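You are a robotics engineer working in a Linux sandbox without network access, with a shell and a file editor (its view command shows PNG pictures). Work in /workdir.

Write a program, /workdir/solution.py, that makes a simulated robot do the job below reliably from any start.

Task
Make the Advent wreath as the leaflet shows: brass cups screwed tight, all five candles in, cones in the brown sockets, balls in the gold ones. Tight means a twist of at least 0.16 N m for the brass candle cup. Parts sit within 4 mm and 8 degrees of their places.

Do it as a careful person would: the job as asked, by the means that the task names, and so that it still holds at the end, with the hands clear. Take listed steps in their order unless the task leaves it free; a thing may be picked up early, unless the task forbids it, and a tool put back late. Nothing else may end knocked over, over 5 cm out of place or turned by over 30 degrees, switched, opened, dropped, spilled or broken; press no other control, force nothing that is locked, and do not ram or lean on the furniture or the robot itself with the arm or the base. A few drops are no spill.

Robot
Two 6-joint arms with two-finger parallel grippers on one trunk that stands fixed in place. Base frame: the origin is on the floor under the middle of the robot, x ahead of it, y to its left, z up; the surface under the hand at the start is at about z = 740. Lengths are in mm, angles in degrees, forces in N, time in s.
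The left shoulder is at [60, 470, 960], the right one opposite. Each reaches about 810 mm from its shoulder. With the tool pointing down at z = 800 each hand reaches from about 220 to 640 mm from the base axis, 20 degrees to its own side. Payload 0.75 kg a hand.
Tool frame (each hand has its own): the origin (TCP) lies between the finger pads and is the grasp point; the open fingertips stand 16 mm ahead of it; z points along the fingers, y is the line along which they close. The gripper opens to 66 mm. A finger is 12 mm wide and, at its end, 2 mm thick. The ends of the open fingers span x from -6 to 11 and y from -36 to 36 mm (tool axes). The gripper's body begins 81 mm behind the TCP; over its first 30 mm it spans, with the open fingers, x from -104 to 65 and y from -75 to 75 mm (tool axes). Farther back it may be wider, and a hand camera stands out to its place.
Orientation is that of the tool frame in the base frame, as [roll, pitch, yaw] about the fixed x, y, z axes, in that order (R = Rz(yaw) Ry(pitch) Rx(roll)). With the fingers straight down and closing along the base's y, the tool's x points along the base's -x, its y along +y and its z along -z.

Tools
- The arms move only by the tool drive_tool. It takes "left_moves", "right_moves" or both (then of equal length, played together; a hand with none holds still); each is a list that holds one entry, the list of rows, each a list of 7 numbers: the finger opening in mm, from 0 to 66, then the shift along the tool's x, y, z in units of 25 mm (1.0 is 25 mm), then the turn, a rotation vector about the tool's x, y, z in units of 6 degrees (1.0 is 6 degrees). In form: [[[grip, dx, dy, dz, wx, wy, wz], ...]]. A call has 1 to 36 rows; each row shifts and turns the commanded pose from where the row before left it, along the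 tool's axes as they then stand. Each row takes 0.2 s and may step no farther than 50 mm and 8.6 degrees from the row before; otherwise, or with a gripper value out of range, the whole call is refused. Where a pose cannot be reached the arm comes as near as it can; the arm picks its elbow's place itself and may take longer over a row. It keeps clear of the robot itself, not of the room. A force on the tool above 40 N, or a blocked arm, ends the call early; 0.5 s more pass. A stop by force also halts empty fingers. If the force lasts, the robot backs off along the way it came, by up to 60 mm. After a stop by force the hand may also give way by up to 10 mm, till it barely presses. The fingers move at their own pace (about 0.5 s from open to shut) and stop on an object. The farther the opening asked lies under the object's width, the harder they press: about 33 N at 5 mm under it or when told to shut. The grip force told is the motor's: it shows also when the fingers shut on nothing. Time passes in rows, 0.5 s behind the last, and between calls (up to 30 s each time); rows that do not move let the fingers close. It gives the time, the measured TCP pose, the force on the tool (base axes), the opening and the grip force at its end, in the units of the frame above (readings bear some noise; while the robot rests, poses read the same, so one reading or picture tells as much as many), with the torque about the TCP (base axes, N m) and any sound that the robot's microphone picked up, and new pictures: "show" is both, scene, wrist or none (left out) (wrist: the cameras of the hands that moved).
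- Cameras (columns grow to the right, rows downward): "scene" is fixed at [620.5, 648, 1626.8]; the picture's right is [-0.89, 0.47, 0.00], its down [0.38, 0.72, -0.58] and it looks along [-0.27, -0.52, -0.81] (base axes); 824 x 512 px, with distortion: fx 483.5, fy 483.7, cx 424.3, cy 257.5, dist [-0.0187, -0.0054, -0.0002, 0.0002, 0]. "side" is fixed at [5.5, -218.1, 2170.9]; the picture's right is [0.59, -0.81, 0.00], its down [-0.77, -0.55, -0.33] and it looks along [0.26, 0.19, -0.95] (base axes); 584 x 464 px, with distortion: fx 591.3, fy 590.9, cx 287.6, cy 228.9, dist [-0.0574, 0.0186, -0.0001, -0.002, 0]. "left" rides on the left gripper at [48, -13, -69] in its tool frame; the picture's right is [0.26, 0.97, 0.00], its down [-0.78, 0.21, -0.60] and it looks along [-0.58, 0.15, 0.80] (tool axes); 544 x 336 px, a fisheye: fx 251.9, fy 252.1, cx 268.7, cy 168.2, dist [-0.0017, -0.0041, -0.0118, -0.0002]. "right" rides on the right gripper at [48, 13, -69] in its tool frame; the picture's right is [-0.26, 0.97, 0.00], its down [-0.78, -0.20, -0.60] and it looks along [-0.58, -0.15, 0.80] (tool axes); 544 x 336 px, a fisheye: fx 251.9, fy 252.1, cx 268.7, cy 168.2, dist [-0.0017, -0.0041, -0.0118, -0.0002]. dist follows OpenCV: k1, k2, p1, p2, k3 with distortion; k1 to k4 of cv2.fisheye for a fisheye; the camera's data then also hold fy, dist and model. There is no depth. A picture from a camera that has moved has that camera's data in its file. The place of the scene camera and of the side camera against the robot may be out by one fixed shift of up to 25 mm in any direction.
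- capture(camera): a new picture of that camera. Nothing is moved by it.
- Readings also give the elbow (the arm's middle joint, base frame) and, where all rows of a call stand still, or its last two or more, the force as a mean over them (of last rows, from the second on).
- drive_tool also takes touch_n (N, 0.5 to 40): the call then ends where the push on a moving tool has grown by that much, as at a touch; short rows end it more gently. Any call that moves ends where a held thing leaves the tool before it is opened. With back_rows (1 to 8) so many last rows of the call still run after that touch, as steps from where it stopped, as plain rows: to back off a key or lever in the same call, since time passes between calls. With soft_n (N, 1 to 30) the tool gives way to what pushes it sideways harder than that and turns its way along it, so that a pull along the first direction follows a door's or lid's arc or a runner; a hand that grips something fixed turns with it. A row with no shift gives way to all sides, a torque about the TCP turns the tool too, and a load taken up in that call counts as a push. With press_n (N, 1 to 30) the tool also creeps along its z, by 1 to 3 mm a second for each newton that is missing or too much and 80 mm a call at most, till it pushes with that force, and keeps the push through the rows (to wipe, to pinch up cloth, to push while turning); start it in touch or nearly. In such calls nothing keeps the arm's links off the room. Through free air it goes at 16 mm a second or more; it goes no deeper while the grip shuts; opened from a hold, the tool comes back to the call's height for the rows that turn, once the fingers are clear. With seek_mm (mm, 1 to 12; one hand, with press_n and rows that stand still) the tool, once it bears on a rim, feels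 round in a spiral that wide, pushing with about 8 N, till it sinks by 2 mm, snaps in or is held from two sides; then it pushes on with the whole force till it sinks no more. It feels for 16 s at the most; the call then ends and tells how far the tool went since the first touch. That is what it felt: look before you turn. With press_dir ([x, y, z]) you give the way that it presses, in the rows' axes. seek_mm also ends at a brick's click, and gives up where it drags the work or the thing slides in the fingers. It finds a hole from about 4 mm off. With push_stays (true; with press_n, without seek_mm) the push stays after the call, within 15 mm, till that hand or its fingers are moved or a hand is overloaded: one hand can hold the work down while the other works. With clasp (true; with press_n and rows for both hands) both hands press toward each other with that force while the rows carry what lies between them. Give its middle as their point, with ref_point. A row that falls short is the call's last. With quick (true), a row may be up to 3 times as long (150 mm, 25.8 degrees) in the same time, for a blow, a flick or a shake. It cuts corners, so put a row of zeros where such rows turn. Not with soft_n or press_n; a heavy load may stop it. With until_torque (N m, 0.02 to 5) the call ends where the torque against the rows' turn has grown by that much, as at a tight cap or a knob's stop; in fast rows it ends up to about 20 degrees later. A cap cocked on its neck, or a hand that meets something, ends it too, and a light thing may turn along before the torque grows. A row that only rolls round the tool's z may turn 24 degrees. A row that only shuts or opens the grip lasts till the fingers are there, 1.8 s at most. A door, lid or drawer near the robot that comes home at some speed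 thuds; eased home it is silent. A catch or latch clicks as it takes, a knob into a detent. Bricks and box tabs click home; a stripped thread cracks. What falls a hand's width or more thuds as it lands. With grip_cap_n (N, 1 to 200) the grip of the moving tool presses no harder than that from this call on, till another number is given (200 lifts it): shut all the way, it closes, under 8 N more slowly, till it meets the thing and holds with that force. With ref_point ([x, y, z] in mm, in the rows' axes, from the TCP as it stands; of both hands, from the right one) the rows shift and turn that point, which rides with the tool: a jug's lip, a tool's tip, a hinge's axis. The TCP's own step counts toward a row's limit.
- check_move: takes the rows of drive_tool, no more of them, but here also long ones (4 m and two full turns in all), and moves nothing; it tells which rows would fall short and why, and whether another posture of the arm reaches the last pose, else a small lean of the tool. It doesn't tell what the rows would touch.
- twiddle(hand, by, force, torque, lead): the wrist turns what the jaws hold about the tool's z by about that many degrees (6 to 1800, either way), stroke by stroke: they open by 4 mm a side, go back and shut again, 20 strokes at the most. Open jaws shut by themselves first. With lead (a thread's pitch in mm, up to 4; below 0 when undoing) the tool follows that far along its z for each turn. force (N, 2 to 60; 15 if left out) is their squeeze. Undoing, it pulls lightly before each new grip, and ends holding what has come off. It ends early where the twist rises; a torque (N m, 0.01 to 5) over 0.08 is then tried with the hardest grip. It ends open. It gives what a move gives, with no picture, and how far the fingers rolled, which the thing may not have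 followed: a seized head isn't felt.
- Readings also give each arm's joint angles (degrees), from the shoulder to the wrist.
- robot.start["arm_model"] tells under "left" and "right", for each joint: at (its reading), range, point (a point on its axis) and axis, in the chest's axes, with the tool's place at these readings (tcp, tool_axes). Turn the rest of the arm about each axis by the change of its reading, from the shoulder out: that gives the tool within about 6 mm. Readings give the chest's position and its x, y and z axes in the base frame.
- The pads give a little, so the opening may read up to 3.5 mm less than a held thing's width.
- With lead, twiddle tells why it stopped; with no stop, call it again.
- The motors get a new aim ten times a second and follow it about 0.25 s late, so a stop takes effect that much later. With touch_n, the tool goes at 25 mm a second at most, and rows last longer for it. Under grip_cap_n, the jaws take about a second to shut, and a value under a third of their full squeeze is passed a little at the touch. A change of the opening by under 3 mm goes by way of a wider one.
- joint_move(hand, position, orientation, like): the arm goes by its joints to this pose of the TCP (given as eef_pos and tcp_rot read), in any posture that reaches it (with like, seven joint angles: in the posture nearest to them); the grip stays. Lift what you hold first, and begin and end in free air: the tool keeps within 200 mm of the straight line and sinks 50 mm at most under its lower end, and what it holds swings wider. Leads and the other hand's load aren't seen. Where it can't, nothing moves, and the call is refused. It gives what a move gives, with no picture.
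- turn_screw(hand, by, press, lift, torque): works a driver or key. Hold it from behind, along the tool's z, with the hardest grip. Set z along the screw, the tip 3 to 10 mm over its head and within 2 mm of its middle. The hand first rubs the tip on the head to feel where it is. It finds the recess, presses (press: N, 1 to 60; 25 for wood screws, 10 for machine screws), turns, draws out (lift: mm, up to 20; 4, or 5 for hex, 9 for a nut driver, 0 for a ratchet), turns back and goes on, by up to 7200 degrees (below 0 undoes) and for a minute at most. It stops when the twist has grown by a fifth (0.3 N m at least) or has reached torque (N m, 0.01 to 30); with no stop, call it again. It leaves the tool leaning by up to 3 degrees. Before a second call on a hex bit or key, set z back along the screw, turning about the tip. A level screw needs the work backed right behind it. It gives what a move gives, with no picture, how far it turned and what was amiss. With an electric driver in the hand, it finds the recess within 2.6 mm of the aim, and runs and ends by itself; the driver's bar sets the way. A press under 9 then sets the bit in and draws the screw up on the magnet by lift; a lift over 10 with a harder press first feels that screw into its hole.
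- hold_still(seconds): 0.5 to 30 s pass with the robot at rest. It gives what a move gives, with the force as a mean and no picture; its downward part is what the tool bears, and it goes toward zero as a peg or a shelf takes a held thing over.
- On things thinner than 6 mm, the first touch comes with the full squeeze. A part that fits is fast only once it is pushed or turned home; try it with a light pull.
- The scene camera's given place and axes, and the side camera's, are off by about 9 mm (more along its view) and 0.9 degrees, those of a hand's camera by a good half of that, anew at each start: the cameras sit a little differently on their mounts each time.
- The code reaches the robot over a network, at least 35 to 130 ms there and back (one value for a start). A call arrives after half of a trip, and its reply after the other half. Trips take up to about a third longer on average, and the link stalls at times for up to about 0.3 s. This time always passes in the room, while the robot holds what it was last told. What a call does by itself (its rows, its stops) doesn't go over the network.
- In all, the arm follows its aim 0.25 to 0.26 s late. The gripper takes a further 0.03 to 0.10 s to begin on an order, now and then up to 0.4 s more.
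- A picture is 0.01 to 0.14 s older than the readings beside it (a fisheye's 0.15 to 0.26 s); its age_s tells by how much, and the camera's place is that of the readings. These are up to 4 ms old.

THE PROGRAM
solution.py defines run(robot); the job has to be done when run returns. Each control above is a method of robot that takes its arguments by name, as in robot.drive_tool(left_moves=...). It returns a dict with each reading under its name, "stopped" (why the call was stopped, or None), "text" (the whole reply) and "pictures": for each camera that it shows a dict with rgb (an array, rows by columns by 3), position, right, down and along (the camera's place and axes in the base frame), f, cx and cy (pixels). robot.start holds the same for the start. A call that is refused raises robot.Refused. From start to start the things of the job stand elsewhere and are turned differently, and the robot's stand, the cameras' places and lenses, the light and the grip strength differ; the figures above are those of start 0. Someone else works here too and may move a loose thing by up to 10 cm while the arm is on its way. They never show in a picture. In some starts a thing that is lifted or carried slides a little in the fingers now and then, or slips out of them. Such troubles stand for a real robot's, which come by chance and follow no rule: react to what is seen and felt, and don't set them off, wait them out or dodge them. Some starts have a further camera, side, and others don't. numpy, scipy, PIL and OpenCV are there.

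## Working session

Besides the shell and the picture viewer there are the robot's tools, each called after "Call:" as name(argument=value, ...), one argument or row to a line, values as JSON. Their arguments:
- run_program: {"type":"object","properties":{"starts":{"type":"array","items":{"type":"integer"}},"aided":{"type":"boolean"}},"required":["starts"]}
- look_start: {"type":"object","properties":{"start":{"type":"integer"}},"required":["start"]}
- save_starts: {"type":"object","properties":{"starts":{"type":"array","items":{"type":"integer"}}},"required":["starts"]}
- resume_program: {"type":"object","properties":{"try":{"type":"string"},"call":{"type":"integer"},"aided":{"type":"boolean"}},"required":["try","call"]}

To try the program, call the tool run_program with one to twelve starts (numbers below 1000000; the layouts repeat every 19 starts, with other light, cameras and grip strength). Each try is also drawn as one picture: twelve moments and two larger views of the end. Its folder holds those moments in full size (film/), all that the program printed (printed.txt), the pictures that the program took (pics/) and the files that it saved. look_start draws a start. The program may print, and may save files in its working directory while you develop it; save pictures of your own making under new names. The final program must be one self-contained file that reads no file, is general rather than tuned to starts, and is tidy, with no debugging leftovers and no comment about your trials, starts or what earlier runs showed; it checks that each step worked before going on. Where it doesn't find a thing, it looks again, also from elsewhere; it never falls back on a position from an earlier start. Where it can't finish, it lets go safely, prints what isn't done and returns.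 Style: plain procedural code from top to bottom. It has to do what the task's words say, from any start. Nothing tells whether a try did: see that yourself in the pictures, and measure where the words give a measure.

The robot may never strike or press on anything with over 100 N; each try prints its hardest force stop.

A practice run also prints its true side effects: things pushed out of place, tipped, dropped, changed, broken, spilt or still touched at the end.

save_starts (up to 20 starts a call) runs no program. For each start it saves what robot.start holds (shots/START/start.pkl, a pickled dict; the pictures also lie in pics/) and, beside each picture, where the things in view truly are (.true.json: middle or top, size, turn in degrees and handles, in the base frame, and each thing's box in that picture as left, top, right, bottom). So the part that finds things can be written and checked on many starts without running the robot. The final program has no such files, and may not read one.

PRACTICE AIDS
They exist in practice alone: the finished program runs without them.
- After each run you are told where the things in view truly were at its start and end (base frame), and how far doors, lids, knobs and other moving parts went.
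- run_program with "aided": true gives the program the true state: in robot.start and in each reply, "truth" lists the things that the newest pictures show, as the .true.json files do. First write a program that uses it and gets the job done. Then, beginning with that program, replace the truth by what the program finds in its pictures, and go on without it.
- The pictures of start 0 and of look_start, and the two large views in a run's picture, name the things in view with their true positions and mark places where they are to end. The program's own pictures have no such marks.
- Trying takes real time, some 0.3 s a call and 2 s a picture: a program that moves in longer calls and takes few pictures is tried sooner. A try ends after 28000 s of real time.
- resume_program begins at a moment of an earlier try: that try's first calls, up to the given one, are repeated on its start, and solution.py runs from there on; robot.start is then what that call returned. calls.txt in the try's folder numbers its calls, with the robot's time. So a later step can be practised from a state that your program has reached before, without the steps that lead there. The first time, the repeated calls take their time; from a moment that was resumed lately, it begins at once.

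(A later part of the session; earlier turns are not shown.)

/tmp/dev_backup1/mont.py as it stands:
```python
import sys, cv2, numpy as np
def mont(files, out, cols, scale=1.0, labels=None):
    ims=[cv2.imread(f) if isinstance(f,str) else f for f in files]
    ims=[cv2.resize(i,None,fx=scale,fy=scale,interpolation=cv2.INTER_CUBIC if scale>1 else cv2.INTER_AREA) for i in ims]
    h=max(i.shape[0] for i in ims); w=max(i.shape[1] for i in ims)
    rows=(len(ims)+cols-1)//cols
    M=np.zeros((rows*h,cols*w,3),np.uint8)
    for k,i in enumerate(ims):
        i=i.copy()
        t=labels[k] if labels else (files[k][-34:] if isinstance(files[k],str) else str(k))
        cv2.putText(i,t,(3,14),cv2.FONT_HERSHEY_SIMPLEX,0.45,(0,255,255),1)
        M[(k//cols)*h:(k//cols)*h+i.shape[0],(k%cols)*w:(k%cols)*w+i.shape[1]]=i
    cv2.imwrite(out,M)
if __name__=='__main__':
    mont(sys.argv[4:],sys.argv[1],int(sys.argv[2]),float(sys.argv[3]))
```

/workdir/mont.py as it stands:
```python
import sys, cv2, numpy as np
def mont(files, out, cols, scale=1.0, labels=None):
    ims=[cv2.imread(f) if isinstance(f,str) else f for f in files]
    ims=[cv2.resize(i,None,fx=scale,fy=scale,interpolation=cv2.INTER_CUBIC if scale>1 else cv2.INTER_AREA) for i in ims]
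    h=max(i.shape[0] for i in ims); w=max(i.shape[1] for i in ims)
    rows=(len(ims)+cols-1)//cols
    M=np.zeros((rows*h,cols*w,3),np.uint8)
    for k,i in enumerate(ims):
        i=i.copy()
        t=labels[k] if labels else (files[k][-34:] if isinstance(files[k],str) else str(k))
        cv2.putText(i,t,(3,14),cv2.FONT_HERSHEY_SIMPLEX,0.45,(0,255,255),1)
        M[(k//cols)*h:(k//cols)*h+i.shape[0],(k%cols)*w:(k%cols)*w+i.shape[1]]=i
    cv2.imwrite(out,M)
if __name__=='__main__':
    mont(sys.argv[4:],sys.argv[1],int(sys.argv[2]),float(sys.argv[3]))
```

Call:
run_program(
  starts=[7,17,9,0,1,2,3,4,6,29,30,31],
  aided=true,
)

```text
start 7: the program ran to its end; ended at 1443 s after 1124 calls; force stops 0; side effects: none; picture: runs/019_start7/film.png
truly, at the start (base frame, mm): fir wreath ring middle [431.0, -3.0, 759.0], turned -93.0 degrees; red candle middle [577.0, -236.0, 821.0], turned -80.0 degrees; pine cone pick middle [344.0, 217.0, 775.0], turned 85.0 degrees; gold ball pick middle [400.0, 216.0, 774.0], turned 5.0 degrees; red candle middle [586.0, -291.0, 821.0], turned -80.0 degrees; pine cone pick middle [600.0, 302.0, 775.0], turned 155.0 degrees; gold ball pick middle [483.0, 451.0, 773.0], turned -145.0 degrees; red candle middle [595.0, -347.0, 821.0], turned -80.0 degrees; pine cone pick middle [294.0, 485.0, 775.0], turned -134.0 degrees; gold ball pick middle [408.0, 484.0, 774.0], turned 47.0 degrees; red candle middle [605.0, -402.0, 821.0], turned -80.0 degrees; pine cone pick middle [595.0, 228.0, 775.0], turned 84.0 degrees; gold ball pick middle [478.0, 221.0, 774.0], turned 94.0 degrees; white pillar candle middle [486.0, -379.0, 790.0], turned -51.0 degrees; brass candle cup middle [291.0, -236.0, 758.0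], turned 42.0 degrees; brass candle cup middle [347.0, -419.0, 758.0], turned 145.0 degrees
truly, at the end (base frame, mm): fir wreath ring middle [429.0, 2.0, 759.0], turned -93.0 degrees; red candle middle [341.0, -76.0, 851.0], turned -51.0 degrees; pine cone pick middle [466.0, 118.0, 795.0], turned 26.0 degrees; gold ball pick middle [549.0, 28.0, 793.0], turned 60.0 degrees; red candle middle [511.0, -88.0, 850.0], turned -74.0 degrees; pine cone pick middle [391.0, -112.0, 795.0], turned 159.0 degrees; gold ball pick middle [308.0, -23.0, 794.0], turned -144.0 degrees; red candle middle [347.0, 92.0, 850.0], turned -47.0 degrees; pine cone pick middle [313.0, 40.0, 795.0], turned -75.0 degrees; gold ball pick middle [405.0, 122.0, 794.0], turned 33.0 degrees; red candle middle [520.0, 85.0, 850.0], turned -55.0 degrees; pine cone pick middle [546.0, -35.0, 795.0], turned -12.0 degrees; gold ball pick middle [456.0, -116.0, 793.0], turned 89.0 degrees; white pillar candle middle [429.0, 2.0, 801.0], turned -11.0 degrees; brass candle cup middle [519.0, 85.0, 780.0], turned -123.0 degrees; brass candle cup middle [347.0, 92.0, 780.0], turned 53.0 degrees

start 17: the program ran to its end; ended at 1472 s after 1117 calls; force stops 0; side effects: none; picture: runs/019_start17/film.png
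truly, at the start (base frame, mm): fir wreath ring middle [439.0, -51.0, 759.0], turned -91.0 degrees; red candle middle [525.0, -271.0, 821.0], turned -90.0 degrees; pine cone pick middle [484.0, 210.0, 775.0], turned -121.0 degrees; gold ball pick middle [224.0, 193.0, 774.0], turned 97.0 degrees; red candle middle [525.0, -327.0, 821.0], turned -90.0 degrees; pine cone pick middle [402.0, 173.0, 775.0], turned -23.0 degrees; gold ball pick middle [662.0, 300.0, 773.0], turned 78.0 degrees; red candle middle [525.0, -383.0, 821.0], turned -90.0 degrees; pine cone pick middle [580.0, 168.0, 775.0], turned 95.0 degrees; gold ball pick middle [396.0, 409.0, 774.0], turned 47.0 degrees; red candle middle [525.0, -439.0, 821.0], turned -90.0 degrees; pine cone pick middle [330.0, 451.0, 775.0], turned 107.0 degrees; gold ball pick middle [586.0, 246.0, 774.0], turned -122.0 degrees; white pillar candle middle [402.0, -498.0, 790.0], turned -7.0 degrees; brass candle cup middle [355.0, -272.0, 758.0], turned 70.0 degrees; brass candle cup middle [281.0, -308.0, 758.0], turned -143.0 degrees
truly, at the end (base frame, mm): fir wreath ring middle [437.0, -47.0, 759.0], turned -80.0 degrees; red candle middle [368.0, -147.0, 850.0], turned -68.0 degrees; pine cone pick middle [447.0, 75.0, 795.0], turned 104.0 degrees; gold ball pick middle [384.0, 64.0, 793.0], turned -166.0 degrees; red candle middle [336.0, 22.0, 850.0], turned -77.0 degrees; pine cone pick middle [558.0, -59.0, 795.0], turned -73.0 degrees; gold ball pick middle [489.0, -156.0, 793.0], turned 21.0 degrees; red candle middle [537.0, -116.0, 850.0], turned -81.0 degrees; pine cone pick middle [427.0, -168.0, 795.0], turned 107.0 degrees; gold ball pick middle [326.0, -99.0, 793.0], turned -66.0 degrees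; red candle middle [506.0, 54.0, 850.0], turned -66.0 degrees; pine cone pick middle [315.0, -37.0, 795.0], turned -21.0 degrees; gold ball pick middle [547.0, 5.0, 793.0], turned 174.0 degrees; white pillar candle middle [437.0, -47.0, 801.0], turned 17.0 degrees; brass candle cup middle [368.0, -147.0, 780.0], turned 92.0 degrees; brass candle cup middle [337.0, 23.0, 780.0], turned 166.0 degrees

start 9: the program ran to its end; ended at 2623 s after 1805 calls; force stops 0; side effects: none; picture: runs/019_start9/film.png
truly, at the start (base frame, mm): fir wreath ring middle [398.0, -10.0, 759.0], turned -91.0 degrees; red candle middle [459.0, -242.0, 821.0], turned -94.0 degrees; pine cone pick middle [494.0, 189.0, 775.0], turned -68.0 degrees; gold ball pick middle [278.0, 249.0, 774.0], turned 14.0 degrees; red candle middle [455.0, -298.0, 821.0], turned -94.0 degrees; pine cone pick middle [257.0, 398.0, 775.0], turned -135.0 degrees; gold ball pick middle [427.0, 213.0, 773.0], turned 60.0 degrees; red candle middle [451.0, -354.0, 821.0], turned -94.0 degrees; pine cone pick middle [338.0, 232.0, 775.0], turned 34.0 degrees; gold ball pick middle [462.0, 416.0, 774.0], turned -97.0 degrees; red candle middle [448.0, -410.0, 821.0], turned -94.0 degrees; pine cone pick middle [599.0, 395.0, 775.0], turned 31.0 degrees; gold ball pick middle [496.0, 303.0, 774.0], turned 116.0 degrees; white pillar candle middle [223.0, -459.0, 790.0], turned 106.0 degrees; brass candle cup middle [367.0, -366.0, 758.0], turned 120.0 degrees; brass candle cup middle [331.0, -510.0, 758.0], turned -84.0 degrees
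truly, at the end (base frame, mm): fir wreath ring middle [401.0, -4.0, 759.0], turned -94.0 degrees; red candle middle [313.0, -82.0, 851.0], turned -67.0 degrees; pine cone pick middle [363.0, -120.0, 795.0], turned 165.0 degrees; gold ball pick middle [377.0, 113.0, 793.0], turned -124.0 degrees; red candle middle [481.0, -96.0, 850.0], turned -92.0 degrees; pine cone pick middle [287.0, 33.0, 795.0], turned -77.0 degrees; gold ball pick middle [427.0, -125.0, 793.0], turned -19.0 degrees; red candle middle [320.0, 87.0, 850.0], turned -78.0 degrees; pine cone pick middle [440.0, 111.0, 795.0], turned 135.0 degrees; gold ball pick middle [523.0, 19.0, 794.0], turned -74.0 degrees; red candle middle [493.0, 77.0, 850.0], turned -54.0 degrees; pine cone pick middle [515.0, -45.0, 795.0], turned 40.0 degrees; gold ball pick middle [283.0, -30.0, 793.0], turned 27.0 degrees; white pillar candle middle [223.0, -459.0, 790.0], turned 106.0 degrees; brass candle cup middle [493.0, 76.0, 780.0], turned 137.0 degrees; brass candle cup middle [321.0, 87.0, 780.0], turned -123.0 degrees
Trouble: a cup is not where it was thought to be
Trouble: a cup is not where it was thought to be
Trouble: a cup is not where it was thought to be
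Trouble: a cup is not where it was thought to be
Trouble: a cup is not where it was thought to be
Trouble: a cup is not where it was thought to be
Trouble: the fingers did not get round a pillar
Trouble: the fingers did not get round a pillar
Trouble: the fingers did not get round a pillar
Trouble: the fingers did not get round a pillar
Trouble: the fingers did not get round a pillar
Trouble: the fingers did not get round a pillar
Trouble: the fingers did not get round a pillar
Not done: pillar candle in the dish (1 missing)

start 0: the program ran to its end; ended at 1422 s after 1044 calls; force stops 0; side effects: none; picture: runs/019_start0/film.png
truly, at the start (base frame, mm): fir wreath ring middle [392.0, 12.0, 759.0], turned -179.0 degrees; red candle middle [483.0, -238.0, 821.0], turned -89.0 degrees; pine cone pick middle [226.0, 222.0, 775.0], turned 143.0 degrees; gold ball pick middle [571.0, 417.0, 774.0], turned 174.0 degrees; red candle middle [484.0, -294.0, 821.0], turned -89.0 degrees; pine cone pick middle [267.0, 460.0, 775.0], turned 140.0 degrees; gold ball pick middle [470.0, 220.0, 773.0], turned 137.0 degrees; red candle middle [485.0, -350.0, 821.0], turned -89.0 degrees; pine cone pick middle [430.0, 461.0, 775.0], turned 76.0 degrees; gold ball pick middle [491.0, 511.0, 774.0], turned 16.0 degrees; red candle middle [485.0, -406.0, 821.0], turned -89.0 degrees; pine cone pick middle [351.0, 249.0, 775.0], turned -166.0 degrees; gold ball pick middle [586.0, 323.0, 774.0], turned 10.0 degrees; white pillar candle middle [379.0, -416.0, 790.0], turned 177.0 degrees; brass candle cup middle [407.0, -284.0, 758.0], turned 174.0 degrees; brass candle cup middle [213.0, -312.0, 758.0], turned 160.0 degrees
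truly, at the end (base frame, mm): fir wreath ring middle [397.0, 8.0, 759.0], turned 178.0 degrees; red candle middle [308.0, -76.0, 850.0], turned -61.0 degrees; pine cone pick middle [362.0, -106.0, 795.0], turned -120.0 degrees; gold ball pick middle [425.0, -110.0, 793.0], turned 109.0 degrees; red candle middle [481.0, -81.0, 850.0], turned -99.0 degrees; pine cone pick middle [432.0, 125.0, 795.0], turned 175.0 degrees; gold ball pick middle [280.0, -22.0, 793.0], turned 147.0 degrees; red candle middle [313.0, 97.0, 850.0], turned -69.0 degrees; pine cone pick middle [515.0, -24.0, 795.0], turned 90.0 degrees; gold ball pick middle [369.0, 127.0, 793.0], turned -21.0 degrees; red candle middle [485.0, 92.0, 850.0], turned -61.0 degrees; pine cone pick middle [280.0, 43.0, 795.0], turned -175.0 degrees; gold ball pick middle [516.0, 34.0, 793.0], turned -29.0 degrees; white pillar candle middle [398.0, 8.0, 801.0], turned -93.0 degrees; brass candle cup middle [481.0, -80.0, 780.0], turned 10.0 degrees; brass candle cup middle [313.0, 97.0, 780.0], turned -95.0 degrees
Trouble: a cup is not where it was thought to be

start 1: the program ran to its end; ended at 1320 s after 980 calls; force stops 0; side effects: none; picture: runs/019_start1/film.png
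truly, at the start (base frame, mm): fir wreath ring middle [373.0, -17.0, 759.0], turned -90.0 degrees; red candle middle [514.0, -253.0, 821.0], turned -86.0 degrees; pine cone pick middle [456.0, 272.0, 775.0], turned -110.0 degrees; gold ball pick middle [258.0, 209.0, 774.0], turned -5.0 degrees; red candle middle [517.0, -309.0, 821.0], turned -86.0 degrees; pine cone pick middle [572.0, 395.0, 775.0], turned -78.0 degrees; gold ball pick middle [362.0, 184.0, 773.0], turned 106.0 degrees; red candle middle [521.0, -365.0, 821.0], turned -86.0 degrees; pine cone pick middle [587.0, 319.0, 775.0], turned -31.0 degrees; gold ball pick middle [234.0, 465.0, 774.0], turned 49.0 degrees; red candle middle [524.0, -421.0, 821.0], turned -86.0 degrees; pine cone pick middle [356.0, 427.0, 775.0], turned 16.0 degrees; gold ball pick middle [483.0, 196.0, 774.0], turned -138.0 degrees; white pillar candle middle [389.0, -481.0, 790.0], turned -91.0 degrees; brass candle cup middle [239.0, -235.0, 758.0], turned -5.0 degrees; brass candle cup middle [344.0, -350.0, 758.0], turned -170.0 degrees
truly, at the end (base frame, mm): fir wreath ring middle [379.0, -15.0, 759.0], turned -87.0 degrees; red candle middle [298.0, -106.0, 850.0], turned -57.0 degrees; pine cone pick middle [260.0, 10.0, 795.0], turned -63.0 degrees; gold ball pick middle [263.0, -51.0, 793.0], turned 54.0 degrees; red candle middle [469.0, -97.0, 850.0], turned -92.0 degrees; pine cone pick middle [351.0, -134.0, 795.0], turned -171.0 degrees; gold ball pick middle [419.0, -131.0, 794.0], turned 127.0 degrees; red candle middle [288.0, 66.0, 850.0], turned -78.0 degrees; pine cone pick middle [498.0, -40.0, 795.0], turned -110.0 degrees; gold ball pick middle [342.0, 99.0, 794.0], turned -94.0 degrees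; red candle middle [460.0, 76.0, 850.0], turned -53.0 degrees; pine cone pick middle [406.0, 104.0, 795.0], turned -142.0 degrees; gold ball pick middle [493.0, 24.0, 793.0], turned 164.0 degrees; white pillar candle middle [379.0, -15.0, 801.0], turned -34.0 degrees; brass candle cup middle [288.0, 66.0, 780.0], turned -67.0 degrees; brass candle cup middle [470.0, -97.0, 780.0], turned -137.0 degrees

start 2: the program ran to its end; ended at 1656 s after 1216 calls; force stops 0; side effects: none; picture: runs/019_start2/film.png
truly, at the start (base frame, mm): fir wreath ring middle [426.0, -64.0, 759.0], turned -91.0 degrees; red candle middle [503.0, -277.0, 821.0], turned -85.0 degrees; pine cone pick middle [404.0, 160.0, 775.0], turned -141.0 degrees; gold ball pick middle [427.0, 407.0, 774.0], turned -91.0 degrees; red candle middle [508.0, -333.0, 821.0], turned -85.0 degrees; pine cone pick middle [536.0, 272.0, 775.0], turned -176.0 degrees; gold ball pick middle [571.0, 153.0, 773.0], turned 131.0 degrees; red candle middle [513.0, -389.0, 821.0], turned -85.0 degrees; pine cone pick middle [593.0, 298.0, 775.0], turned 10.0 degrees; gold ball pick middle [304.0, 212.0, 773.0], turned -105.0 degrees; red candle middle [518.0, -445.0, 821.0], turned -85.0 degrees; pine cone pick middle [506.0, 349.0, 775.0], turned 179.0 degrees; gold ball pick middle [491.0, 162.0, 774.0], turned -74.0 degrees; white pillar candle middle [667.0, -452.0, 790.0], turned -30.0 degrees; brass candle cup middle [342.0, -311.0, 758.0], turned -165.0 degrees; brass candle cup middle [356.0, -524.0, 758.0], turned 45.0 degrees
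truly, at the end (base frame, mm): fir wreath ring middle [436.0, -63.0, 759.0], turned -73.0 degrees; red candle middle [379.0, -171.0, 850.0], turned -66.0 degrees; pine cone pick middle [558.0, -58.0, 795.0], turned 110.0 degrees; gold ball pick middle [331.0, -127.0, 794.0], turned 156.0 degrees; red candle middle [329.0, -6.0, 850.0], turned -74.0 degrees; pine cone pick middle [432.0, 58.0, 795.0], turned -51.0 degrees; gold ball pick middle [502.0, -169.0, 793.0], turned 85.0 degrees; red candle middle [544.0, -121.0, 850.0], turned -91.0 degrees; pine cone pick middle [442.0, -184.0, 795.0], turned -70.0 degrees; gold ball pick middle [371.0, 40.0, 793.0], turned 174.0 degrees; red candle middle [494.0, 44.0, 850.0], turned -59.0 degrees; pine cone pick middle [316.0, -66.0, 795.0], turned -170.0 degrees; gold ball pick middle [540.0, 1.0, 793.0], turned -140.0 degrees; white pillar candle middle [437.0, -63.0, 801.0], turned 16.0 degrees; brass candle cup middle [379.0, -171.0, 780.0], turned -150.0 degrees; brass candle cup middle [329.0, -6.0, 780.0], turned 139.0 degrees

start 3: the program ran to its end; ended at 1665 s after 1187 calls; force stops 0; side effects: none; picture: runs/019_start3/film.png
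truly, at the start (base frame, mm): fir wreath ring middle [426.0, -67.0, 759.0], turned -91.0 degrees; red candle middle [522.0, -272.0, 821.0], turned -88.0 degrees; pine cone pick middle [656.0, 313.0, 775.0], turned -60.0 degrees; gold ball pick middle [568.0, 160.0, 774.0], turned -44.0 degrees; red candle middle [523.0, -328.0, 821.0], turned -88.0 degrees; pine cone pick middle [464.0, 143.0, 775.0], turned 12.0 degrees; gold ball pick middle [293.0, 160.0, 773.0], turned -133.0 degrees; red candle middle [525.0, -384.0, 821.0], turned -88.0 degrees; pine cone pick middle [296.0, 450.0, 775.0], turned -17.0 degrees; gold ball pick middle [682.0, 238.0, 774.0], turned 5.0 degrees; red candle middle [527.0, -440.0, 821.0], turned -88.0 degrees; pine cone pick middle [578.0, 302.0, 775.0], turned -41.0 degrees; gold ball pick middle [275.0, 385.0, 774.0], turned 180.0 degrees; white pillar candle middle [610.0, -386.0, 790.0], turned 49.0 degrees; brass candle cup middle [347.0, -437.0, 758.0], turned -7.0 degrees; brass candle cup middle [417.0, -362.0, 758.0], turned -137.0 degrees
truly, at the end (base frame, mm): fir wreath ring middle [429.0, -62.0, 759.0], turned -75.0 degrees; red candle middle [368.0, -168.0, 850.0], turned -68.0 degrees; pine cone pick middle [429.0, -184.0, 795.0], turned -81.0 degrees; gold ball pick middle [325.0, -122.0, 794.0], turned -47.0 degrees; red candle middle [323.0, -1.0, 850.0], turned -91.0 degrees; pine cone pick middle [307.0, -62.0, 795.0], turned 16.0 degrees; gold ball pick middle [489.0, -167.0, 794.0], turned 148.0 degrees; red candle middle [535.0, -123.0, 850.0], turned -96.0 degrees; pine cone pick middle [431.0, 61.0, 795.0], turned 30.0 degrees; gold ball pick middle [537.0, -1.0, 794.0], turned -18.0 degrees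; red candle middle [491.0, 43.0, 850.0], turned -61.0 degrees; pine cone pick middle [552.0, -62.0, 795.0], turned -102.0 degrees; gold ball pick middle [369.0, 43.0, 794.0], turned -123.0 degrees; white pillar candle middle [430.0, -62.0, 801.0], turned 88.0 degrees; brass candle cup middle [368.0, -168.0, 780.0], turned 33.0 degrees; brass candle cup middle [324.0, -1.0, 780.0], turned -111.0 degrees
Trouble: a cup is not where it was thought to be
Trouble: no loose pillar is within reach

start 4: the program ran to its end; ended at 1348 s after 1044 calls; force stops 0; side effects: none; picture: runs/019_start4/film.png
truly, at the start (base frame, mm): fir wreath ring middle [409.0, -50.0, 759.0], turned -88.0 degrees; red candle middle [516.0, -271.0, 821.0], turned -89.0 degrees; pine cone pick middle [628.0, 382.0, 775.0], turned -143.0 degrees; gold ball pick middle [345.0, 409.0, 774.0], turned -84.0 degrees; red candle middle [517.0, -327.0, 821.0], turned -89.0 degrees; pine cone pick middle [321.0, 180.0, 775.0], turned -87.0 degrees; gold ball pick middle [592.0, 208.0, 773.0], turned -127.0 degrees; red candle middle [518.0, -383.0, 821.0], turned -89.0 degrees; pine cone pick middle [228.0, 353.0, 775.0], turned 110.0 degrees; gold ball pick middle [650.0, 304.0, 774.0], turned -72.0 degrees; red candle middle [519.0, -439.0, 821.0], turned -89.0 degrees; pine cone pick middle [510.0, 168.0, 775.0], turned 1.0 degrees; gold ball pick middle [505.0, 240.0, 779.0], turned -90.0 degrees; white pillar candle middle [397.0, -422.0, 790.0], turned -47.0 degrees; brass candle cup middle [276.0, -478.0, 758.0], turned -30.0 degrees; brass candle cup middle [613.0, -323.0, 758.0], turned 150.0 degrees
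truly, at the end (base frame, mm): fir wreath ring middle [414.0, -53.0, 759.0], turned -80.0 degrees; red candle middle [344.0, -153.0, 850.0], turned -64.0 degrees; pine cone pick middle [536.0, -64.0, 795.0], turned 165.0 degrees; gold ball pick middle [363.0, 58.0, 793.0], turned 159.0 degrees; red candle middle [314.0, 17.0, 850.0], turned -74.0 degrees; pine cone pick middle [402.0, -172.0, 795.0], turned -140.0 degrees; gold ball pick middle [465.0, -163.0, 793.0], turned -141.0 degrees; red candle middle [513.0, -123.0, 850.0], turned -108.0 degrees; pine cone pick middle [425.0, 68.0, 795.0], turned -145.0 degrees; gold ball pick middle [523.0, -2.0, 794.0], turned -131.0 degrees; red candle middle [484.0, 47.0, 850.0], turned -62.0 degrees; pine cone pick middle [294.0, -44.0, 795.0], turned -16.0 degrees; gold ball pick middle [303.0, -104.0, 793.0], turned -160.0 degrees; white pillar candle middle [415.0, -53.0, 801.0], turned -6.0 degrees; brass candle cup middle [484.0, 47.0, 780.0], turned 79.0 degrees; brass candle cup middle [514.0, -123.0, 780.0], turned 162.0 degrees

start 6: the program ran to its end; ended at 1421 s after 1008 calls; force stops 0; side effects: none; picture: runs/019_start6/film.png
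truly, at the start (base frame, mm): fir wreath ring middle [352.0, -9.0, 759.0], turned -89.0 degrees; red candle middle [492.0, -261.0, 821.0], turned -98.0 degrees; pine cone pick middle [257.0, 513.0, 775.0], turned -157.0 degrees; gold ball pick middle [477.0, 511.0, 774.0], turned 92.0 degrees; red candle middle [484.0, -316.0, 821.0], turned -98.0 degrees; pine cone pick middle [344.0, 485.0, 775.0], turned 147.0 degrees; gold ball pick middle [292.0, 230.0, 773.0], turned -171.0 degrees; red candle middle [476.0, -372.0, 821.0], turned -98.0 degrees; pine cone pick middle [444.0, 186.0, 775.0], turned -91.0 degrees; gold ball pick middle [383.0, 194.0, 774.0], turned 31.0 degrees; red candle middle [469.0, -427.0, 821.0], turned -98.0 degrees; pine cone pick middle [597.0, 417.0, 775.0], turned 33.0 degrees; gold ball pick middle [481.0, 288.0, 774.0], turned -8.0 degrees; white pillar candle middle [366.0, -406.0, 790.0], turned -65.0 degrees; brass candle cup middle [393.0, -275.0, 758.0], turned -172.0 degrees; brass candle cup middle [216.0, -405.0, 758.0], turned -160.0 degrees
truly, at the end (base frame, mm): fir wreath ring middle [362.0, -4.0, 759.0], turned -86.0 degrees; red candle middle [282.0, -97.0, 850.0], turned -65.0 degrees; pine cone pick middle [388.0, 117.0, 795.0], turned -153.0 degrees; gold ball pick middle [480.0, 36.0, 793.0], turned 82.0 degrees; red candle middle [454.0, -85.0, 850.0], turned -90.0 degrees; pine cone pick middle [245.0, 19.0, 795.0], turned 122.0 degrees; gold ball pick middle [323.0, 111.0, 793.0], turned -149.0 degrees; red candle middle [270.0, 75.0, 850.0], turned -73.0 degrees; pine cone pick middle [481.0, -28.0, 795.0], turned -13.0 degrees; gold ball pick middle [403.0, -121.0, 794.0], turned 15.0 degrees;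 red candle middle [442.0, 87.0, 850.0], turned -48.0 degrees; pine cone pick middle [339.0, -125.0, 795.0], turned 19.0 degrees; gold ball pick middle [247.0, -44.0, 793.0], turned -44.0 degrees; white pillar candle middle [362.0, -4.0, 801.0], turned -20.0 degrees; brass candle cup middle [454.0, -84.0, 780.0], turned -150.0 degrees; brass candle cup middle [443.0, 88.0, 780.0], turned -154.0 degrees

start 29: the program ran to its end; ended at 1500 s after 1106 calls; force stops 0; side effects: none; picture: runs/019_start29/film.png
truly, at the start (base frame, mm): fir wreath ring middle [355.0, -9.0, 759.0], turned -90.0 degrees; red candle middle [502.0, -232.0, 821.0], turned -79.0 degrees; pine cone pick middle [540.0, 200.0, 775.0], turned -126.0 degrees; gold ball pick middle [243.0, 270.0, 779.0], turned -85.0 degrees; red candle middle [513.0, -287.0, 821.0], turned -79.0 degrees; pine cone pick middle [321.0, 472.0, 775.0], turned -119.0 degrees; gold ball pick middle [272.0, 189.0, 773.0], turned 86.0 degrees; red candle middle [523.0, -342.0, 821.0], turned -79.0 degrees; pine cone pick middle [387.0, 396.0, 775.0], turned -20.0 degrees; gold ball pick middle [453.0, 204.0, 774.0], turned -12.0 degrees; red candle middle [533.0, -397.0, 821.0], turned -79.0 degrees; pine cone pick middle [530.0, 302.0, 775.0], turned -154.0 degrees; gold ball pick middle [513.0, 439.0, 774.0], turned -112.0 degrees; white pillar candle middle [206.0, -407.0, 790.0], turned -9.0 degrees; brass candle cup middle [242.0, -242.0, 758.0], turned -102.0 degrees; brass candle cup middle [308.0, -446.0, 758.0], turned 152.0 degrees
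truly, at the end (base frame, mm): fir wreath ring middle [364.0, -3.0, 759.0], turned -93.0 degrees; red candle middle [274.0, -86.0, 850.0], turned -47.0 degrees; pine cone pick middle [480.0, -39.0, 795.0], turned 155.0 degrees; gold ball pick middle [340.0, 116.0, 794.0], turned 15.0 degrees; red candle middle [446.0, -93.0, 850.0], turned -87.0 degrees; pine cone pick middle [402.0, 113.0, 795.0], turned 135.0 degrees; gold ball pick middle [392.0, -121.0, 794.0], turned 103.0 degrees; red candle middle [282.0, 87.0, 850.0], turned -72.0 degrees; pine cone pick middle [248.0, 34.0, 795.0], turned 140.0 degrees; gold ball pick middle [484.0, 23.0, 793.0], turned -70.0 degrees; red candle middle [454.0, 79.0, 850.0], turned -49.0 degrees; pine cone pick middle [327.0, -119.0, 795.0], turned 115.0 degrees; gold ball pick middle [245.0, -29.0, 793.0], turned 124.0 degrees; white pillar candle middle [365.0, -3.0, 801.0], turned -125.0 degrees; brass candle cup middle [282.0, 87.0, 780.0], turned 59.0 degrees; brass candle cup middle [455.0, 79.0, 780.0], turned 97.0 degrees
Trouble: a pillar is not where it was thought to be
Trouble: the right hand cannot reach [290.  79. 952.]

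start 30: the program ran to its end; ended at 1320 s after 955 calls; force stops 0; side effects: none; picture: runs/019_start30/film.png
truly, at the start (base frame, mm): fir wreath ring middle [364.0, -113.0, 759.0], turned -88.0 degrees; red candle middle [472.0, -328.0, 821.0], turned -89.0 degrees; pine cone pick middle [200.0, 88.0, 775.0], turned -107.0 degrees; gold ball pick middle [352.0, 100.0, 774.0], turned -136.0 degrees; red candle middle [473.0, -384.0, 821.0], turned -89.0 degrees; pine cone pick middle [340.0, 371.0, 775.0], turned 152.0 degrees; gold ball pick middle [578.0, 292.0, 773.0], turned -11.0 degrees; red candle middle [474.0, -440.0, 821.0], turned -89.0 degrees; pine cone pick middle [372.0, 300.0, 775.0], turned 102.0 degrees; gold ball pick middle [502.0, 325.0, 774.0], turned -88.0 degrees; red candle middle [476.0, -496.0, 821.0], turned -89.0 degrees; pine cone pick middle [451.0, 261.0, 781.0], turned -89.0 degrees; gold ball pick middle [553.0, 174.0, 774.0], turned -24.0 degrees; white pillar candle middle [371.0, -494.0, 790.0], turned -132.0 degrees; brass candle cup middle [592.0, -481.0, 758.0], turned 70.0 degrees; brass candle cup middle [291.0, -359.0, 758.0], turned -87.0 degrees
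truly, at the end (base frame, mm): fir wreath ring middle [357.0, -113.0, 759.0], turned -89.0 degrees; red candle middle [271.0, -201.0, 850.0], turned -56.0 degrees; pine cone pick middle [329.0, -230.0, 795.0], turned -176.0 degrees; gold ball pick middle [390.0, -231.0, 793.0], turned -120.0 degrees; red candle middle [444.0, -198.0, 850.0], turned -96.0 degrees; pine cone pick middle [239.0, -83.0, 795.0], turned 127.0 degrees; gold ball pick middle [239.0, -147.0, 793.0], turned -51.0 degrees; red candle middle [269.0, -28.0, 850.0], turned -73.0 degrees; pine cone pick middle [475.0, -143.0, 795.0], turned 133.0 degrees; gold ball pick middle [324.0, 4.0, 793.0], turned -87.0 degrees; red candle middle [442.0, -25.0, 850.0], turned -81.0 degrees; pine cone pick middle [389.0, 7.0, 795.0], turned -58.0 degrees; gold ball pick middle [475.0, -80.0, 793.0], turned -59.0 degrees; white pillar candle middle [357.0, -113.0, 801.0], turned -78.0 degrees; brass candle cup middle [270.0, -28.0, 780.0], turned 140.0 degrees; brass candle cup middle [444.0, -198.0, 780.0], turned -67.0 degrees

start 31: the program ran to its end; ended at 1700 s after 1256 calls; force stops 0; side effects: none; picture: runs/019_start31/film.png
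truly, at the start (base frame, mm): fir wreath ring middle [435.0, -65.0, 759.0], turned -88.0 degrees; red candle middle [525.0, -320.0, 821.0], turned -85.0 degrees; pine cone pick middle [590.0, 358.0, 775.0], turned -74.0 degrees; gold ball pick middle [270.0, 138.0, 774.0], turned 172.0 degrees; red candle middle [530.0, -376.0, 821.0], turned -85.0 degrees; pine cone pick middle [381.0, 426.0, 775.0], turned 40.0 degrees; gold ball pick middle [530.0, 144.0, 773.0], turned 170.0 degrees; red candle middle [534.0, -432.0, 821.0], turned -85.0 degrees; pine cone pick middle [649.0, 250.0, 775.0], turned 12.0 degrees; gold ball pick middle [301.0, 421.0, 774.0], turned -14.0 degrees; red candle middle [539.0, -488.0, 821.0], turned -85.0 degrees; pine cone pick middle [653.0, 327.0, 775.0], turned -136.0 degrees; gold ball pick middle [353.0, 161.0, 774.0], turned -138.0 degrees; white pillar candle middle [302.0, -492.0, 790.0], turned 26.0 degrees; brass candle cup middle [428.0, -455.0, 758.0], turned -61.0 degrees; brass candle cup middle [395.0, -282.0, 758.0], turned -84.0 degrees
truly, at the end (base frame, mm): fir wreath ring middle [443.0, -59.0, 759.0], turned -71.0 degrees; red candle middle [390.0, -169.0, 850.0], turned -62.0 degrees; pine cone pick middle [564.0, -49.0, 795.0], turned -125.0 degrees; gold ball pick middle [513.0, -159.0, 794.0], turned 136.0 degrees; red candle middle [333.0, -6.0, 850.0], turned -68.0 degrees; pine cone pick middle [434.0, 62.0, 795.0], turned 75.0 degrees; gold ball pick middle [544.0, 12.0, 793.0], turned -168.0 degrees; red candle middle [553.0, -111.0, 850.0], turned -85.0 degrees; pine cone pick middle [321.0, -69.0, 795.0], turned -31.0 degrees; gold ball pick middle [375.0, 44.0, 794.0], turned 18.0 degrees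; red candle middle [496.0, 51.0, 850.0], turned -22.0 degrees; pine cone pick middle [452.0, -180.0, 795.0], turned -160.0 degrees; gold ball pick middle [344.0, -128.0, 793.0], turned -96.0 degrees; white pillar candle middle [443.0, -58.0, 801.0], turned 78.0 degrees; brass candle cup middle [390.0, -169.0, 780.0], turned 56.0 degrees; brass candle cup middle [333.0, -6.0, 780.0], turned -45.0 degrees
Trouble: a cup is not where it was thought to be
Trouble: the fingers did not close well on a cup
```

```bash
cd /workdir/dev; cat lg; grep -n -E "TROUBLE|pick |locate|part (cup|pillar)|surveyed" ../runs/019_start9/debug.txt | cut -c1-200 | head -90
```

```text
#!/bin/bash
# lg RUN [pattern to exclude]
f=$(ls -d /workdir/runs/$1* | head -1)/debug.txt
grep -v -E -e ' cal |survey|seated\?|follow|  part |   miss' ${2:+-e "$2"} $f | sed -E 's/np.float64//g; s/ +/ /g; s/\[ /[/g' | cut -c1-${3:-220}
92:c103 t130  part cup [ 332.88 -505.32  739.62] [0. 0. 1.] 0.86 0.89
94:c103 t130  part cup [ 313.67 -237.93  739.89] [0. 0. 1.] 0.79 0.87
95:c103 t130  part cup [ 369.55 -362.03  739.77] [0. 0. 1.] 0.77 0.85
102:c103 t130  part cup [ 637.5  -413.12  740.04] [0. 0. 1.] 0.70 0.73
107:c103 t130  part pillar [ 226.18 -453.57  740.02] [0. 0. 1.] 0.84 0.59
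108:c103 t130 #32 surveyed
109:c103 t130  pick right cup [ 313.67 -237.93  739.89] [0. 0. 1.] None 0
111:c106 t154 #33 right locate cup [n96 s0.90 p[ 314.  -239.2  740.3] sp[0.3 0.2 0.6]] [ 313.67 -237.93  739.89] [-0. -0.  1.]
113:c109 t157 #34 right locate cup [n140 s0.90 p[ 313.9 -239.3  741.4] sp[0.2 0.1 0.3]] [ 313.99 -239.24  740.3 ] [-0.01 -0.01  1.  ]
140:c136 t180 #40 right locate cup [n74 s0.67 p[315.5 -93.5 763.7] sp[0.5 0.3 1.2]] [315.64 -92.77 762.  ] [ 0.01 -0.    1.  ]
142:c139 t182 #41 right locate cup [n146 s0.95 p[315.3 -93.4 766.8] sp[0.2 0.2 0.3]] [315.5  -93.55 763.7 ] [-0.01 -0.02  1.  ]
154:c167 t252  pick right cup [ 637.5  -413.12  740.04] [0. 0. 1.] None 0
156:c171 t259 #43 right locate cup [n58 s0.55 p[ 643.2 -412.4  740.5] sp[0.4 0.2 0.9]] [ 637.5  -413.12  740.04] [0. 0. 1.]
159:c175 t262 #44 right locate cup [n57 s0.37 p[ 643.8 -412.8  741. ] sp[0.4 0.1 0.8]] [ 643.2  -412.41  740.55] [0.   0.01 1.  ]
160:c175 t262  TROUBLE a cup is not where it was thought to be
217:c223 t326  part cup [ 333.04 -505.1   739.73] [0. 0. 1.] 0.85 0.89
221:c223 t326  part cup [ 638.38 -413.4   740.18] [0. 0. 1.] 0.66 0.70
226:c223 t326  part pillar [ 226.96 -451.8   739.87] [0. 0. 1.] 0.86 0.63
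228:c223 t326  part cup [ 369.93 -361.6   739.88] [0. 0. 1.] 0.60 0.59
230:c223 t326 #58 surveyed
231:c223 t326  pick right cup [ 638.38 -413.4   740.18] [0. 0. 1.] None 0
233:c226 t354 #59 right locate cup [n57 s0.53 p[ 643.4 -412.3  740.6] sp[0.4 0.2 0.9]] [ 638.38 -413.4   740.18] [0. 0. 1.]
236:c230 t358 #60 right locate cup [n65 s0.42 p[ 643.7 -412.7  741.1] sp[0.3 0.1 0.9]] [ 643.42 -412.27  740.62] [0. 0. 1.]
237:c230 t358  TROUBLE a cup is not where it was thought to be
293:c278 t418  part cup [ 368.69 -362.64  739.95] [0. 0. 1.] 0.73 0.83
297:c278 t418  part cup [ 334.65 -505.06  740.03] [0. 0. 1.] 0.71 0.76
303:c278 t418  part cup [ 638.39 -412.76  739.87] [0. 0. 1.] 0.61 0.58
305:c278 t418  part pillar [ 225.71 -455.15  739.16] [0. 0. 1.] 0.85 0.47
307:c278 t418 #74 surveyed
308:c278 t418  pick right cup [ 638.39 -412.76  739.87] [0. 0. 1.] None 0
310:c281 t449 #75 right locate cup [n54 s0.51 p[ 643.7 -412.2  740.2] sp[0.4 0.2 0.9]] [ 638.39 -412.76  739.87] [0. 0. 1.]
313:c285 t452 #76 right locate cup [n65 s0.43 p[ 644.  -412.3  740.6] sp[0.3 0.1 0.7]] [ 643.66 -412.21  740.23] [0. 0. 1.]
314:c285 t452  TROUBLE a cup is not where it was thought to be
369:c333 t512  part cup [ 332.93 -505.25  739.6 ] [0. 0. 1.] 0.87 0.89
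372:c333 t512  part cup [ 369.22 -361.72  739.84] [0. 0. 1.] 0.74 0.80
378:c333 t512  part cup [ 638.49 -413.08  740.  ] [0. 0. 1.] 0.68 0.70
383:c333 t512  part pillar [ 225.79 -453.31  740.1 ] [0. 0. 1.] 0.82 0.60
384:c333 t512 #90 surveyed
385:c333 t512  pick right cup [ 638.49 -413.08  740.  ] [0. 0. 1.] None 0
387:c336 t534 #91 right locate cup [n55 s0.52 p[ 643.6 -412.3  740.4] sp[0.4 0.2 0.9]] [ 638.49 -413.08  740.  ] [0. 0. 1.]
389:c339 t536 #92 right locate cup [n64 s0.44 p[ 643.9 -412.6  740.9] sp[0.4 0.1 0.8]] [ 643.59 -412.34  740.42] [0. 0. 1.]
390:c339 t536  TROUBLE a cup is not where it was thought to be
447:c387 t600  part cup [ 333.15 -504.68  739.57] [0. 0. 1.] 0.88 0.89
450:c387 t600  part cup [ 638.06 -413.68  740.1 ] [0. 0. 1.] 0.74 0.81
454:c387 t600  part pillar [ 226.64 -452.03  740.09] [0. 0. 1.] 0.88 0.65
459:c387 t600  part cup [ 369.82 -361.7   739.82] [0. 0. 1.] 0.55 0.53
460:c387 t600 #106 surveyed
461:c387 t600  pick right cup [ 638.06 -413.68  740.1 ] [0. 0. 1.] None 0
463:c390 t626 #107 right locate cup [n59 s0.55 p[ 643.4 -412.6  740.6] sp[0.4 0.2 0.9]] [ 638.06 -413.68  740.1 ] [0. 0. 1.]
466:c394 t629 #108 right locate cup [n66 s0.43 p[ 643.5 -412.5  741. ] sp[0.3 0.1 0.7]] [ 643.4  -412.64  740.61] [0. 0. 1.]
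467:c394 t629  TROUBLE a cup is not where it was thought to be
522:c442 t689  part cup [ 333.17 -505.75  739.3 ] [0. 0. 1.] 0.89 0.91
527:c442 t689  part cup [ 369.11 -362.6   739.95] [0. 0. 1.] 0.70 0.77
533:c442 t689  part cup [ 639.29 -412.87  739.82] [0. 0. 1.] 0.59 0.57
535:c442 t689  part pillar [ 225.77 -454.69  739.44] [0. 0. 1.] 0.84 0.47
537:c442 t689 #122 surveyed
538:c442 t689  pick right cup [ 639.29 -412.87  739.82] [0. 0. 1.] None 0
540:c445 t722 #123 right locate cup [n55 s0.49 p[ 643.9 -412.2  740.2] sp[0.4 0.2 0.9]] [ 639.29 -412.87  739.82] [0. 0. 1.]
543:c449 t726 #124 right locate cup [n64 s0.42 p[ 644.1 -412.6  740.5] sp[0.4 0.1 0.8]] [ 643.9  -412.22  740.19] [0. 0. 1.]
544:c449 t726  TROUBLE a cup is not where it was thought to be
600:c497 t786  part cup [ 333.16 -505.4   739.64] [0. 0. 1.] 0.87 0.89
603:c497 t786  part cup [ 369.35 -362.13  739.77] [0. 0. 1.] 0.70 0.74
606:c497 t786  part cup [ 638.61 -412.97  739.98] [0. 0. 1.] 0.68 0.70
610:c497 t786  part pillar [ 226.13 -453.16  740.08] [0. 0. 1.] 0.92 0.58
614:c497 t786 #138 surveyed
615:c497 t786  pick right cup [ 638.61 -412.97  739.98] [0. 0. 1.] None 0
617:c500 t810 #139 right locate cup [n84 s0.76 p[ 642.2 -412.7  741.6] sp[0.3 0.2 0.6]] [ 638.61 -412.97  739.98] [0.01 0.   1.  ]
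620:c504 t813 #140 right locate cup [n109 s0.69 p[ 642.6 -413.   743.9] sp[0.3 0.1 0.4]] [ 642.23 -412.7   741.56] [0.01 0.01 1.  ]
646:c530 t836 #146 right locate cup [n99 s0.90 p[487.8 -96.7 766.1] sp[0.4 0.3 0.9]] [487.48 -96.35 762.  ] [0.01 0.01 1.  ]
648:c533 t838 #147 right locate cup [n139 s0.90 p[487.1 -96.9 768.5] sp[0.2 0.2 0.4]] [487.78 -96.75 766.11] [-0.01 -0.02  1.  ]
710:c608 t956  pick right cup [ 333.16 -505.4   739.64] [0. 0. 1.] None 0
712:c611 t964 #155 right locate cup [n69 s0.63 p[ 334.  -505.3  740.6] sp[0.3 0.2 0.7]] [ 333.16 -505.4   739.64] [ 0.01 -0.    1.  ]
715:c615 t967 #156 right locate cup [n137 s0.88 p[ 333.9 -505.6  742.9] sp[0.2 0.1 0.3]] [ 334.05 -505.27  740.62] [ 0.01 -0.    1.  ]
757:c656 t1003 #165 right locate cup [n89 s0.83 p[ 355.2 -113.7  764. ] sp[0.5 0.3 1.1]] [ 354.92 -113.76  762.  ] [ 0.02 -0.01  1.  ]
759:c659 t1005 #166 right locate cup [n146 s0.94 p[ 355.  -114.1  767.3] sp[0.2 0.2 0.4]] [ 355.18 -113.67  764.03] [-0.02 -0.02  1.  ]
772:c687 t1072  pick right cup [ 369.35 -362.13  739.77] [0. 0. 1.] None 12
774:c691 t1079 #168 right locate cup [n111 s0.94 p[ 370.  -363.6  741.7] sp[0.2 0.3 0.4]] [ 369.35 -362.13  739.77] [ 0. -0.  1.]
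776:c694 t1081 #169 right locate cup [n152 s0.92 p[ 370.3 -363.5  742.4] sp[0.1 0.2 0.2]] [ 369.98 -363.57  741.67] [0. 0. 1.]
807:c726 t1110 #175 right locate cup [n98 s0.92 p[310.9  55.1 765.6] sp[0.3 0.3 0.9]] [310.42  54.07 762.  ] [0.01 0.   1.  ]
809:c729 t1113 #176 right locate cup [n142 s0.95 p[310.6  54.4 767. ] sp[0.2 0.2 0.3]] [310.94  55.07 765.65] [-0.02 -0.02  1.  ]
867:c797 t1225  pick right pillar [ 226.13 -453.16  740.08] [0. 0. 1.] None 10
869:c800 t1232 #184 right locate pillar [n222 s0.84 p[ 224.7 -454.2  737.7] sp[0.2 0.1 0.3]] [ 226.13 -453.16  740.08] [-0. -0.  1.]
870:c803 t1234 #185 right locate pillar [n247 s0.71 p[ 225.8 -454.8  738.4] sp[0.1 0.1 0.1]] [ 224.7  -454.17  737.71] [-0.01  0.01  1.  ]
871:c803 t1234  TROUBLE the fingers did not get round a pillar
931:c851 t1298  part pillar [ 226.84 -451.92  740.01] [0. 0. 1.] 0.87 0.65
937:c851 t1298 #199 surveyed
938:c851 t1298  pick right pillar [ 226.84 -451.92  740.01] [0. 0. 1.] None 10
940:c854 t1328 #200 right locate pillar [n218 s0.82 p[ 224.7 -454.   737.7] sp[0.2 0.1 0.3]] [ 226.84 -451.92  740.01] [-0. -0.  1.]
941:c857 t1330 #201 right locate pillar [n234 s0.68 p[ 225.8 -454.6  738.1] sp[0.1 0.1 0.2]] [ 224.73 -453.97  737.68] [-0.  0.  1.]
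942:c857 t1330  TROUBLE the fingers did not get round a pillar
```

```bash
cd /workdir/dev; python3 dv.py 019_start9 3 1.0 43 44 44m 140 184 185; grep -E "^c(79[89]|80[0-4]) " ../runs/019_start9/replies.txt | cut -c1-330; cat dv.py | head -40
```

```text
c798 t1231.3 drive_tool right {'right_moves': 25} pos[213.0, -466.4, 875.8] F[0.6, 1.9, 2.0] T[-0.04, 0.03, -0.01] g65.9/0.1  
c799 t1232.2 drive_tool right {'right_moves': 2} pos[211.6, -466.7, 874.7] F[-0.1, 1.0, -1.1] T[-0.01, 0.0, 0.0] g65.9/0.0  
c801 t1233.6 drive_tool right {'right_moves': 4} pos[215.7, -463.0, 838.0] F[-0.2, -1.2, 2.0] T[0.02, 0.04, 0.03] g65.9/0.1  ["right hand out of reach, approached as far as the arm can: row 3 (row 3: the arm would meet the robot's body; short by 5.0 mm and 0.0 degrees)"]
c802 t1234.5 drive_tool right {'right_moves': 2} pos[215.3, -462.8, 837.1] F[-0.3, 1.6, -1.4] T[-0.05, -0.02, -0.01] g65.9/0.2  
c804 t1235.5 joint_move left {'position': [248.51277580553463, 402.93465609983633, 1032.3693897191747], 'like': [21.4, -30.0, 0.0, 124.0, -1.8, 86.8, -4.7], 'orientation': [178.22523197173385, -0.3020424359818759, 153.83056255774156]} pos[246.7, 403.9, 1029.1] F[0.5, 0.3, 0.0] T[-0.01, 0.0, -0.01] g66.1/0.1  
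import sys,pickle,cv2,numpy as np,glob
import core; from core import *
from mont import mont
def rundir(r): return sorted(glob.glob(f'/workdir/runs/{r}*'))[0]
def getview(run,i,state=True):
    v=pickle.load(open(f'{rundir(run)}/dbg/{i:03d}.pkl','rb'))
    rgb=cv2.imdecode(v['png'],1)
    if state: ARM.update(v['ARM']); WORLD.update(v['WORLD'])
    v['image']=rgb.astype(np.float32); v['maps']=colour_maps(rgb,v['ARM'][v['hand']]['wood'])
    return place_camera(v) if state else v
def overlay(v,fits=(),s=2,mask=False,pts=None):
    im=cv2.resize(v['image'].astype(np.uint8)[:,:,::-1],None,fx=s,fy=s,interpolation=cv2.INTER_CUBIC)
    im=np.ascontiguousarray((255*(im/255.)**.7).astype(np.uint8))
    if mask:
        cs,_=cv2.findContours(cv2.resize(v['free'],None,fx=s,fy=s,interpolation=cv2.INTER_NEAREST),cv2.RETR_LIST,cv2.CHAIN_APPROX_NONE); cv2.drawContours(im,cs,-1,(255,0,255),1)
    for F in fits:
        for p,g in zip(F['uv'],F['good']): cv2.circle(im,tuple(int(x) for x in np.round((p+.5)*s-.5)),1,(255,255,0) if g else (0,0,255),-1)
    if pts is not None:
        for p in project(v,pts): cv2.circle(im,tuple(int(x) for x in np.round((p+.5)*s-.5)),1,(0,255,0),-1)
    return im
if __name__=='__main__':
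    run,cols,s=sys.argv[1],int(sys.argv[2]),float(sys.argv[3]); ims=[];lab=[]
    for a in sys.argv[4:]:
        v=getview(run,int(a.rstrip('mr'))); ims.append(overlay(v,() if a.endswith('r') else v['fits'],s,a.endswith('m'))); lab.append(a+' '+v['text'][:30])
    mont(ims,'/workdir/v/m1.png',cols,1,lab)
```

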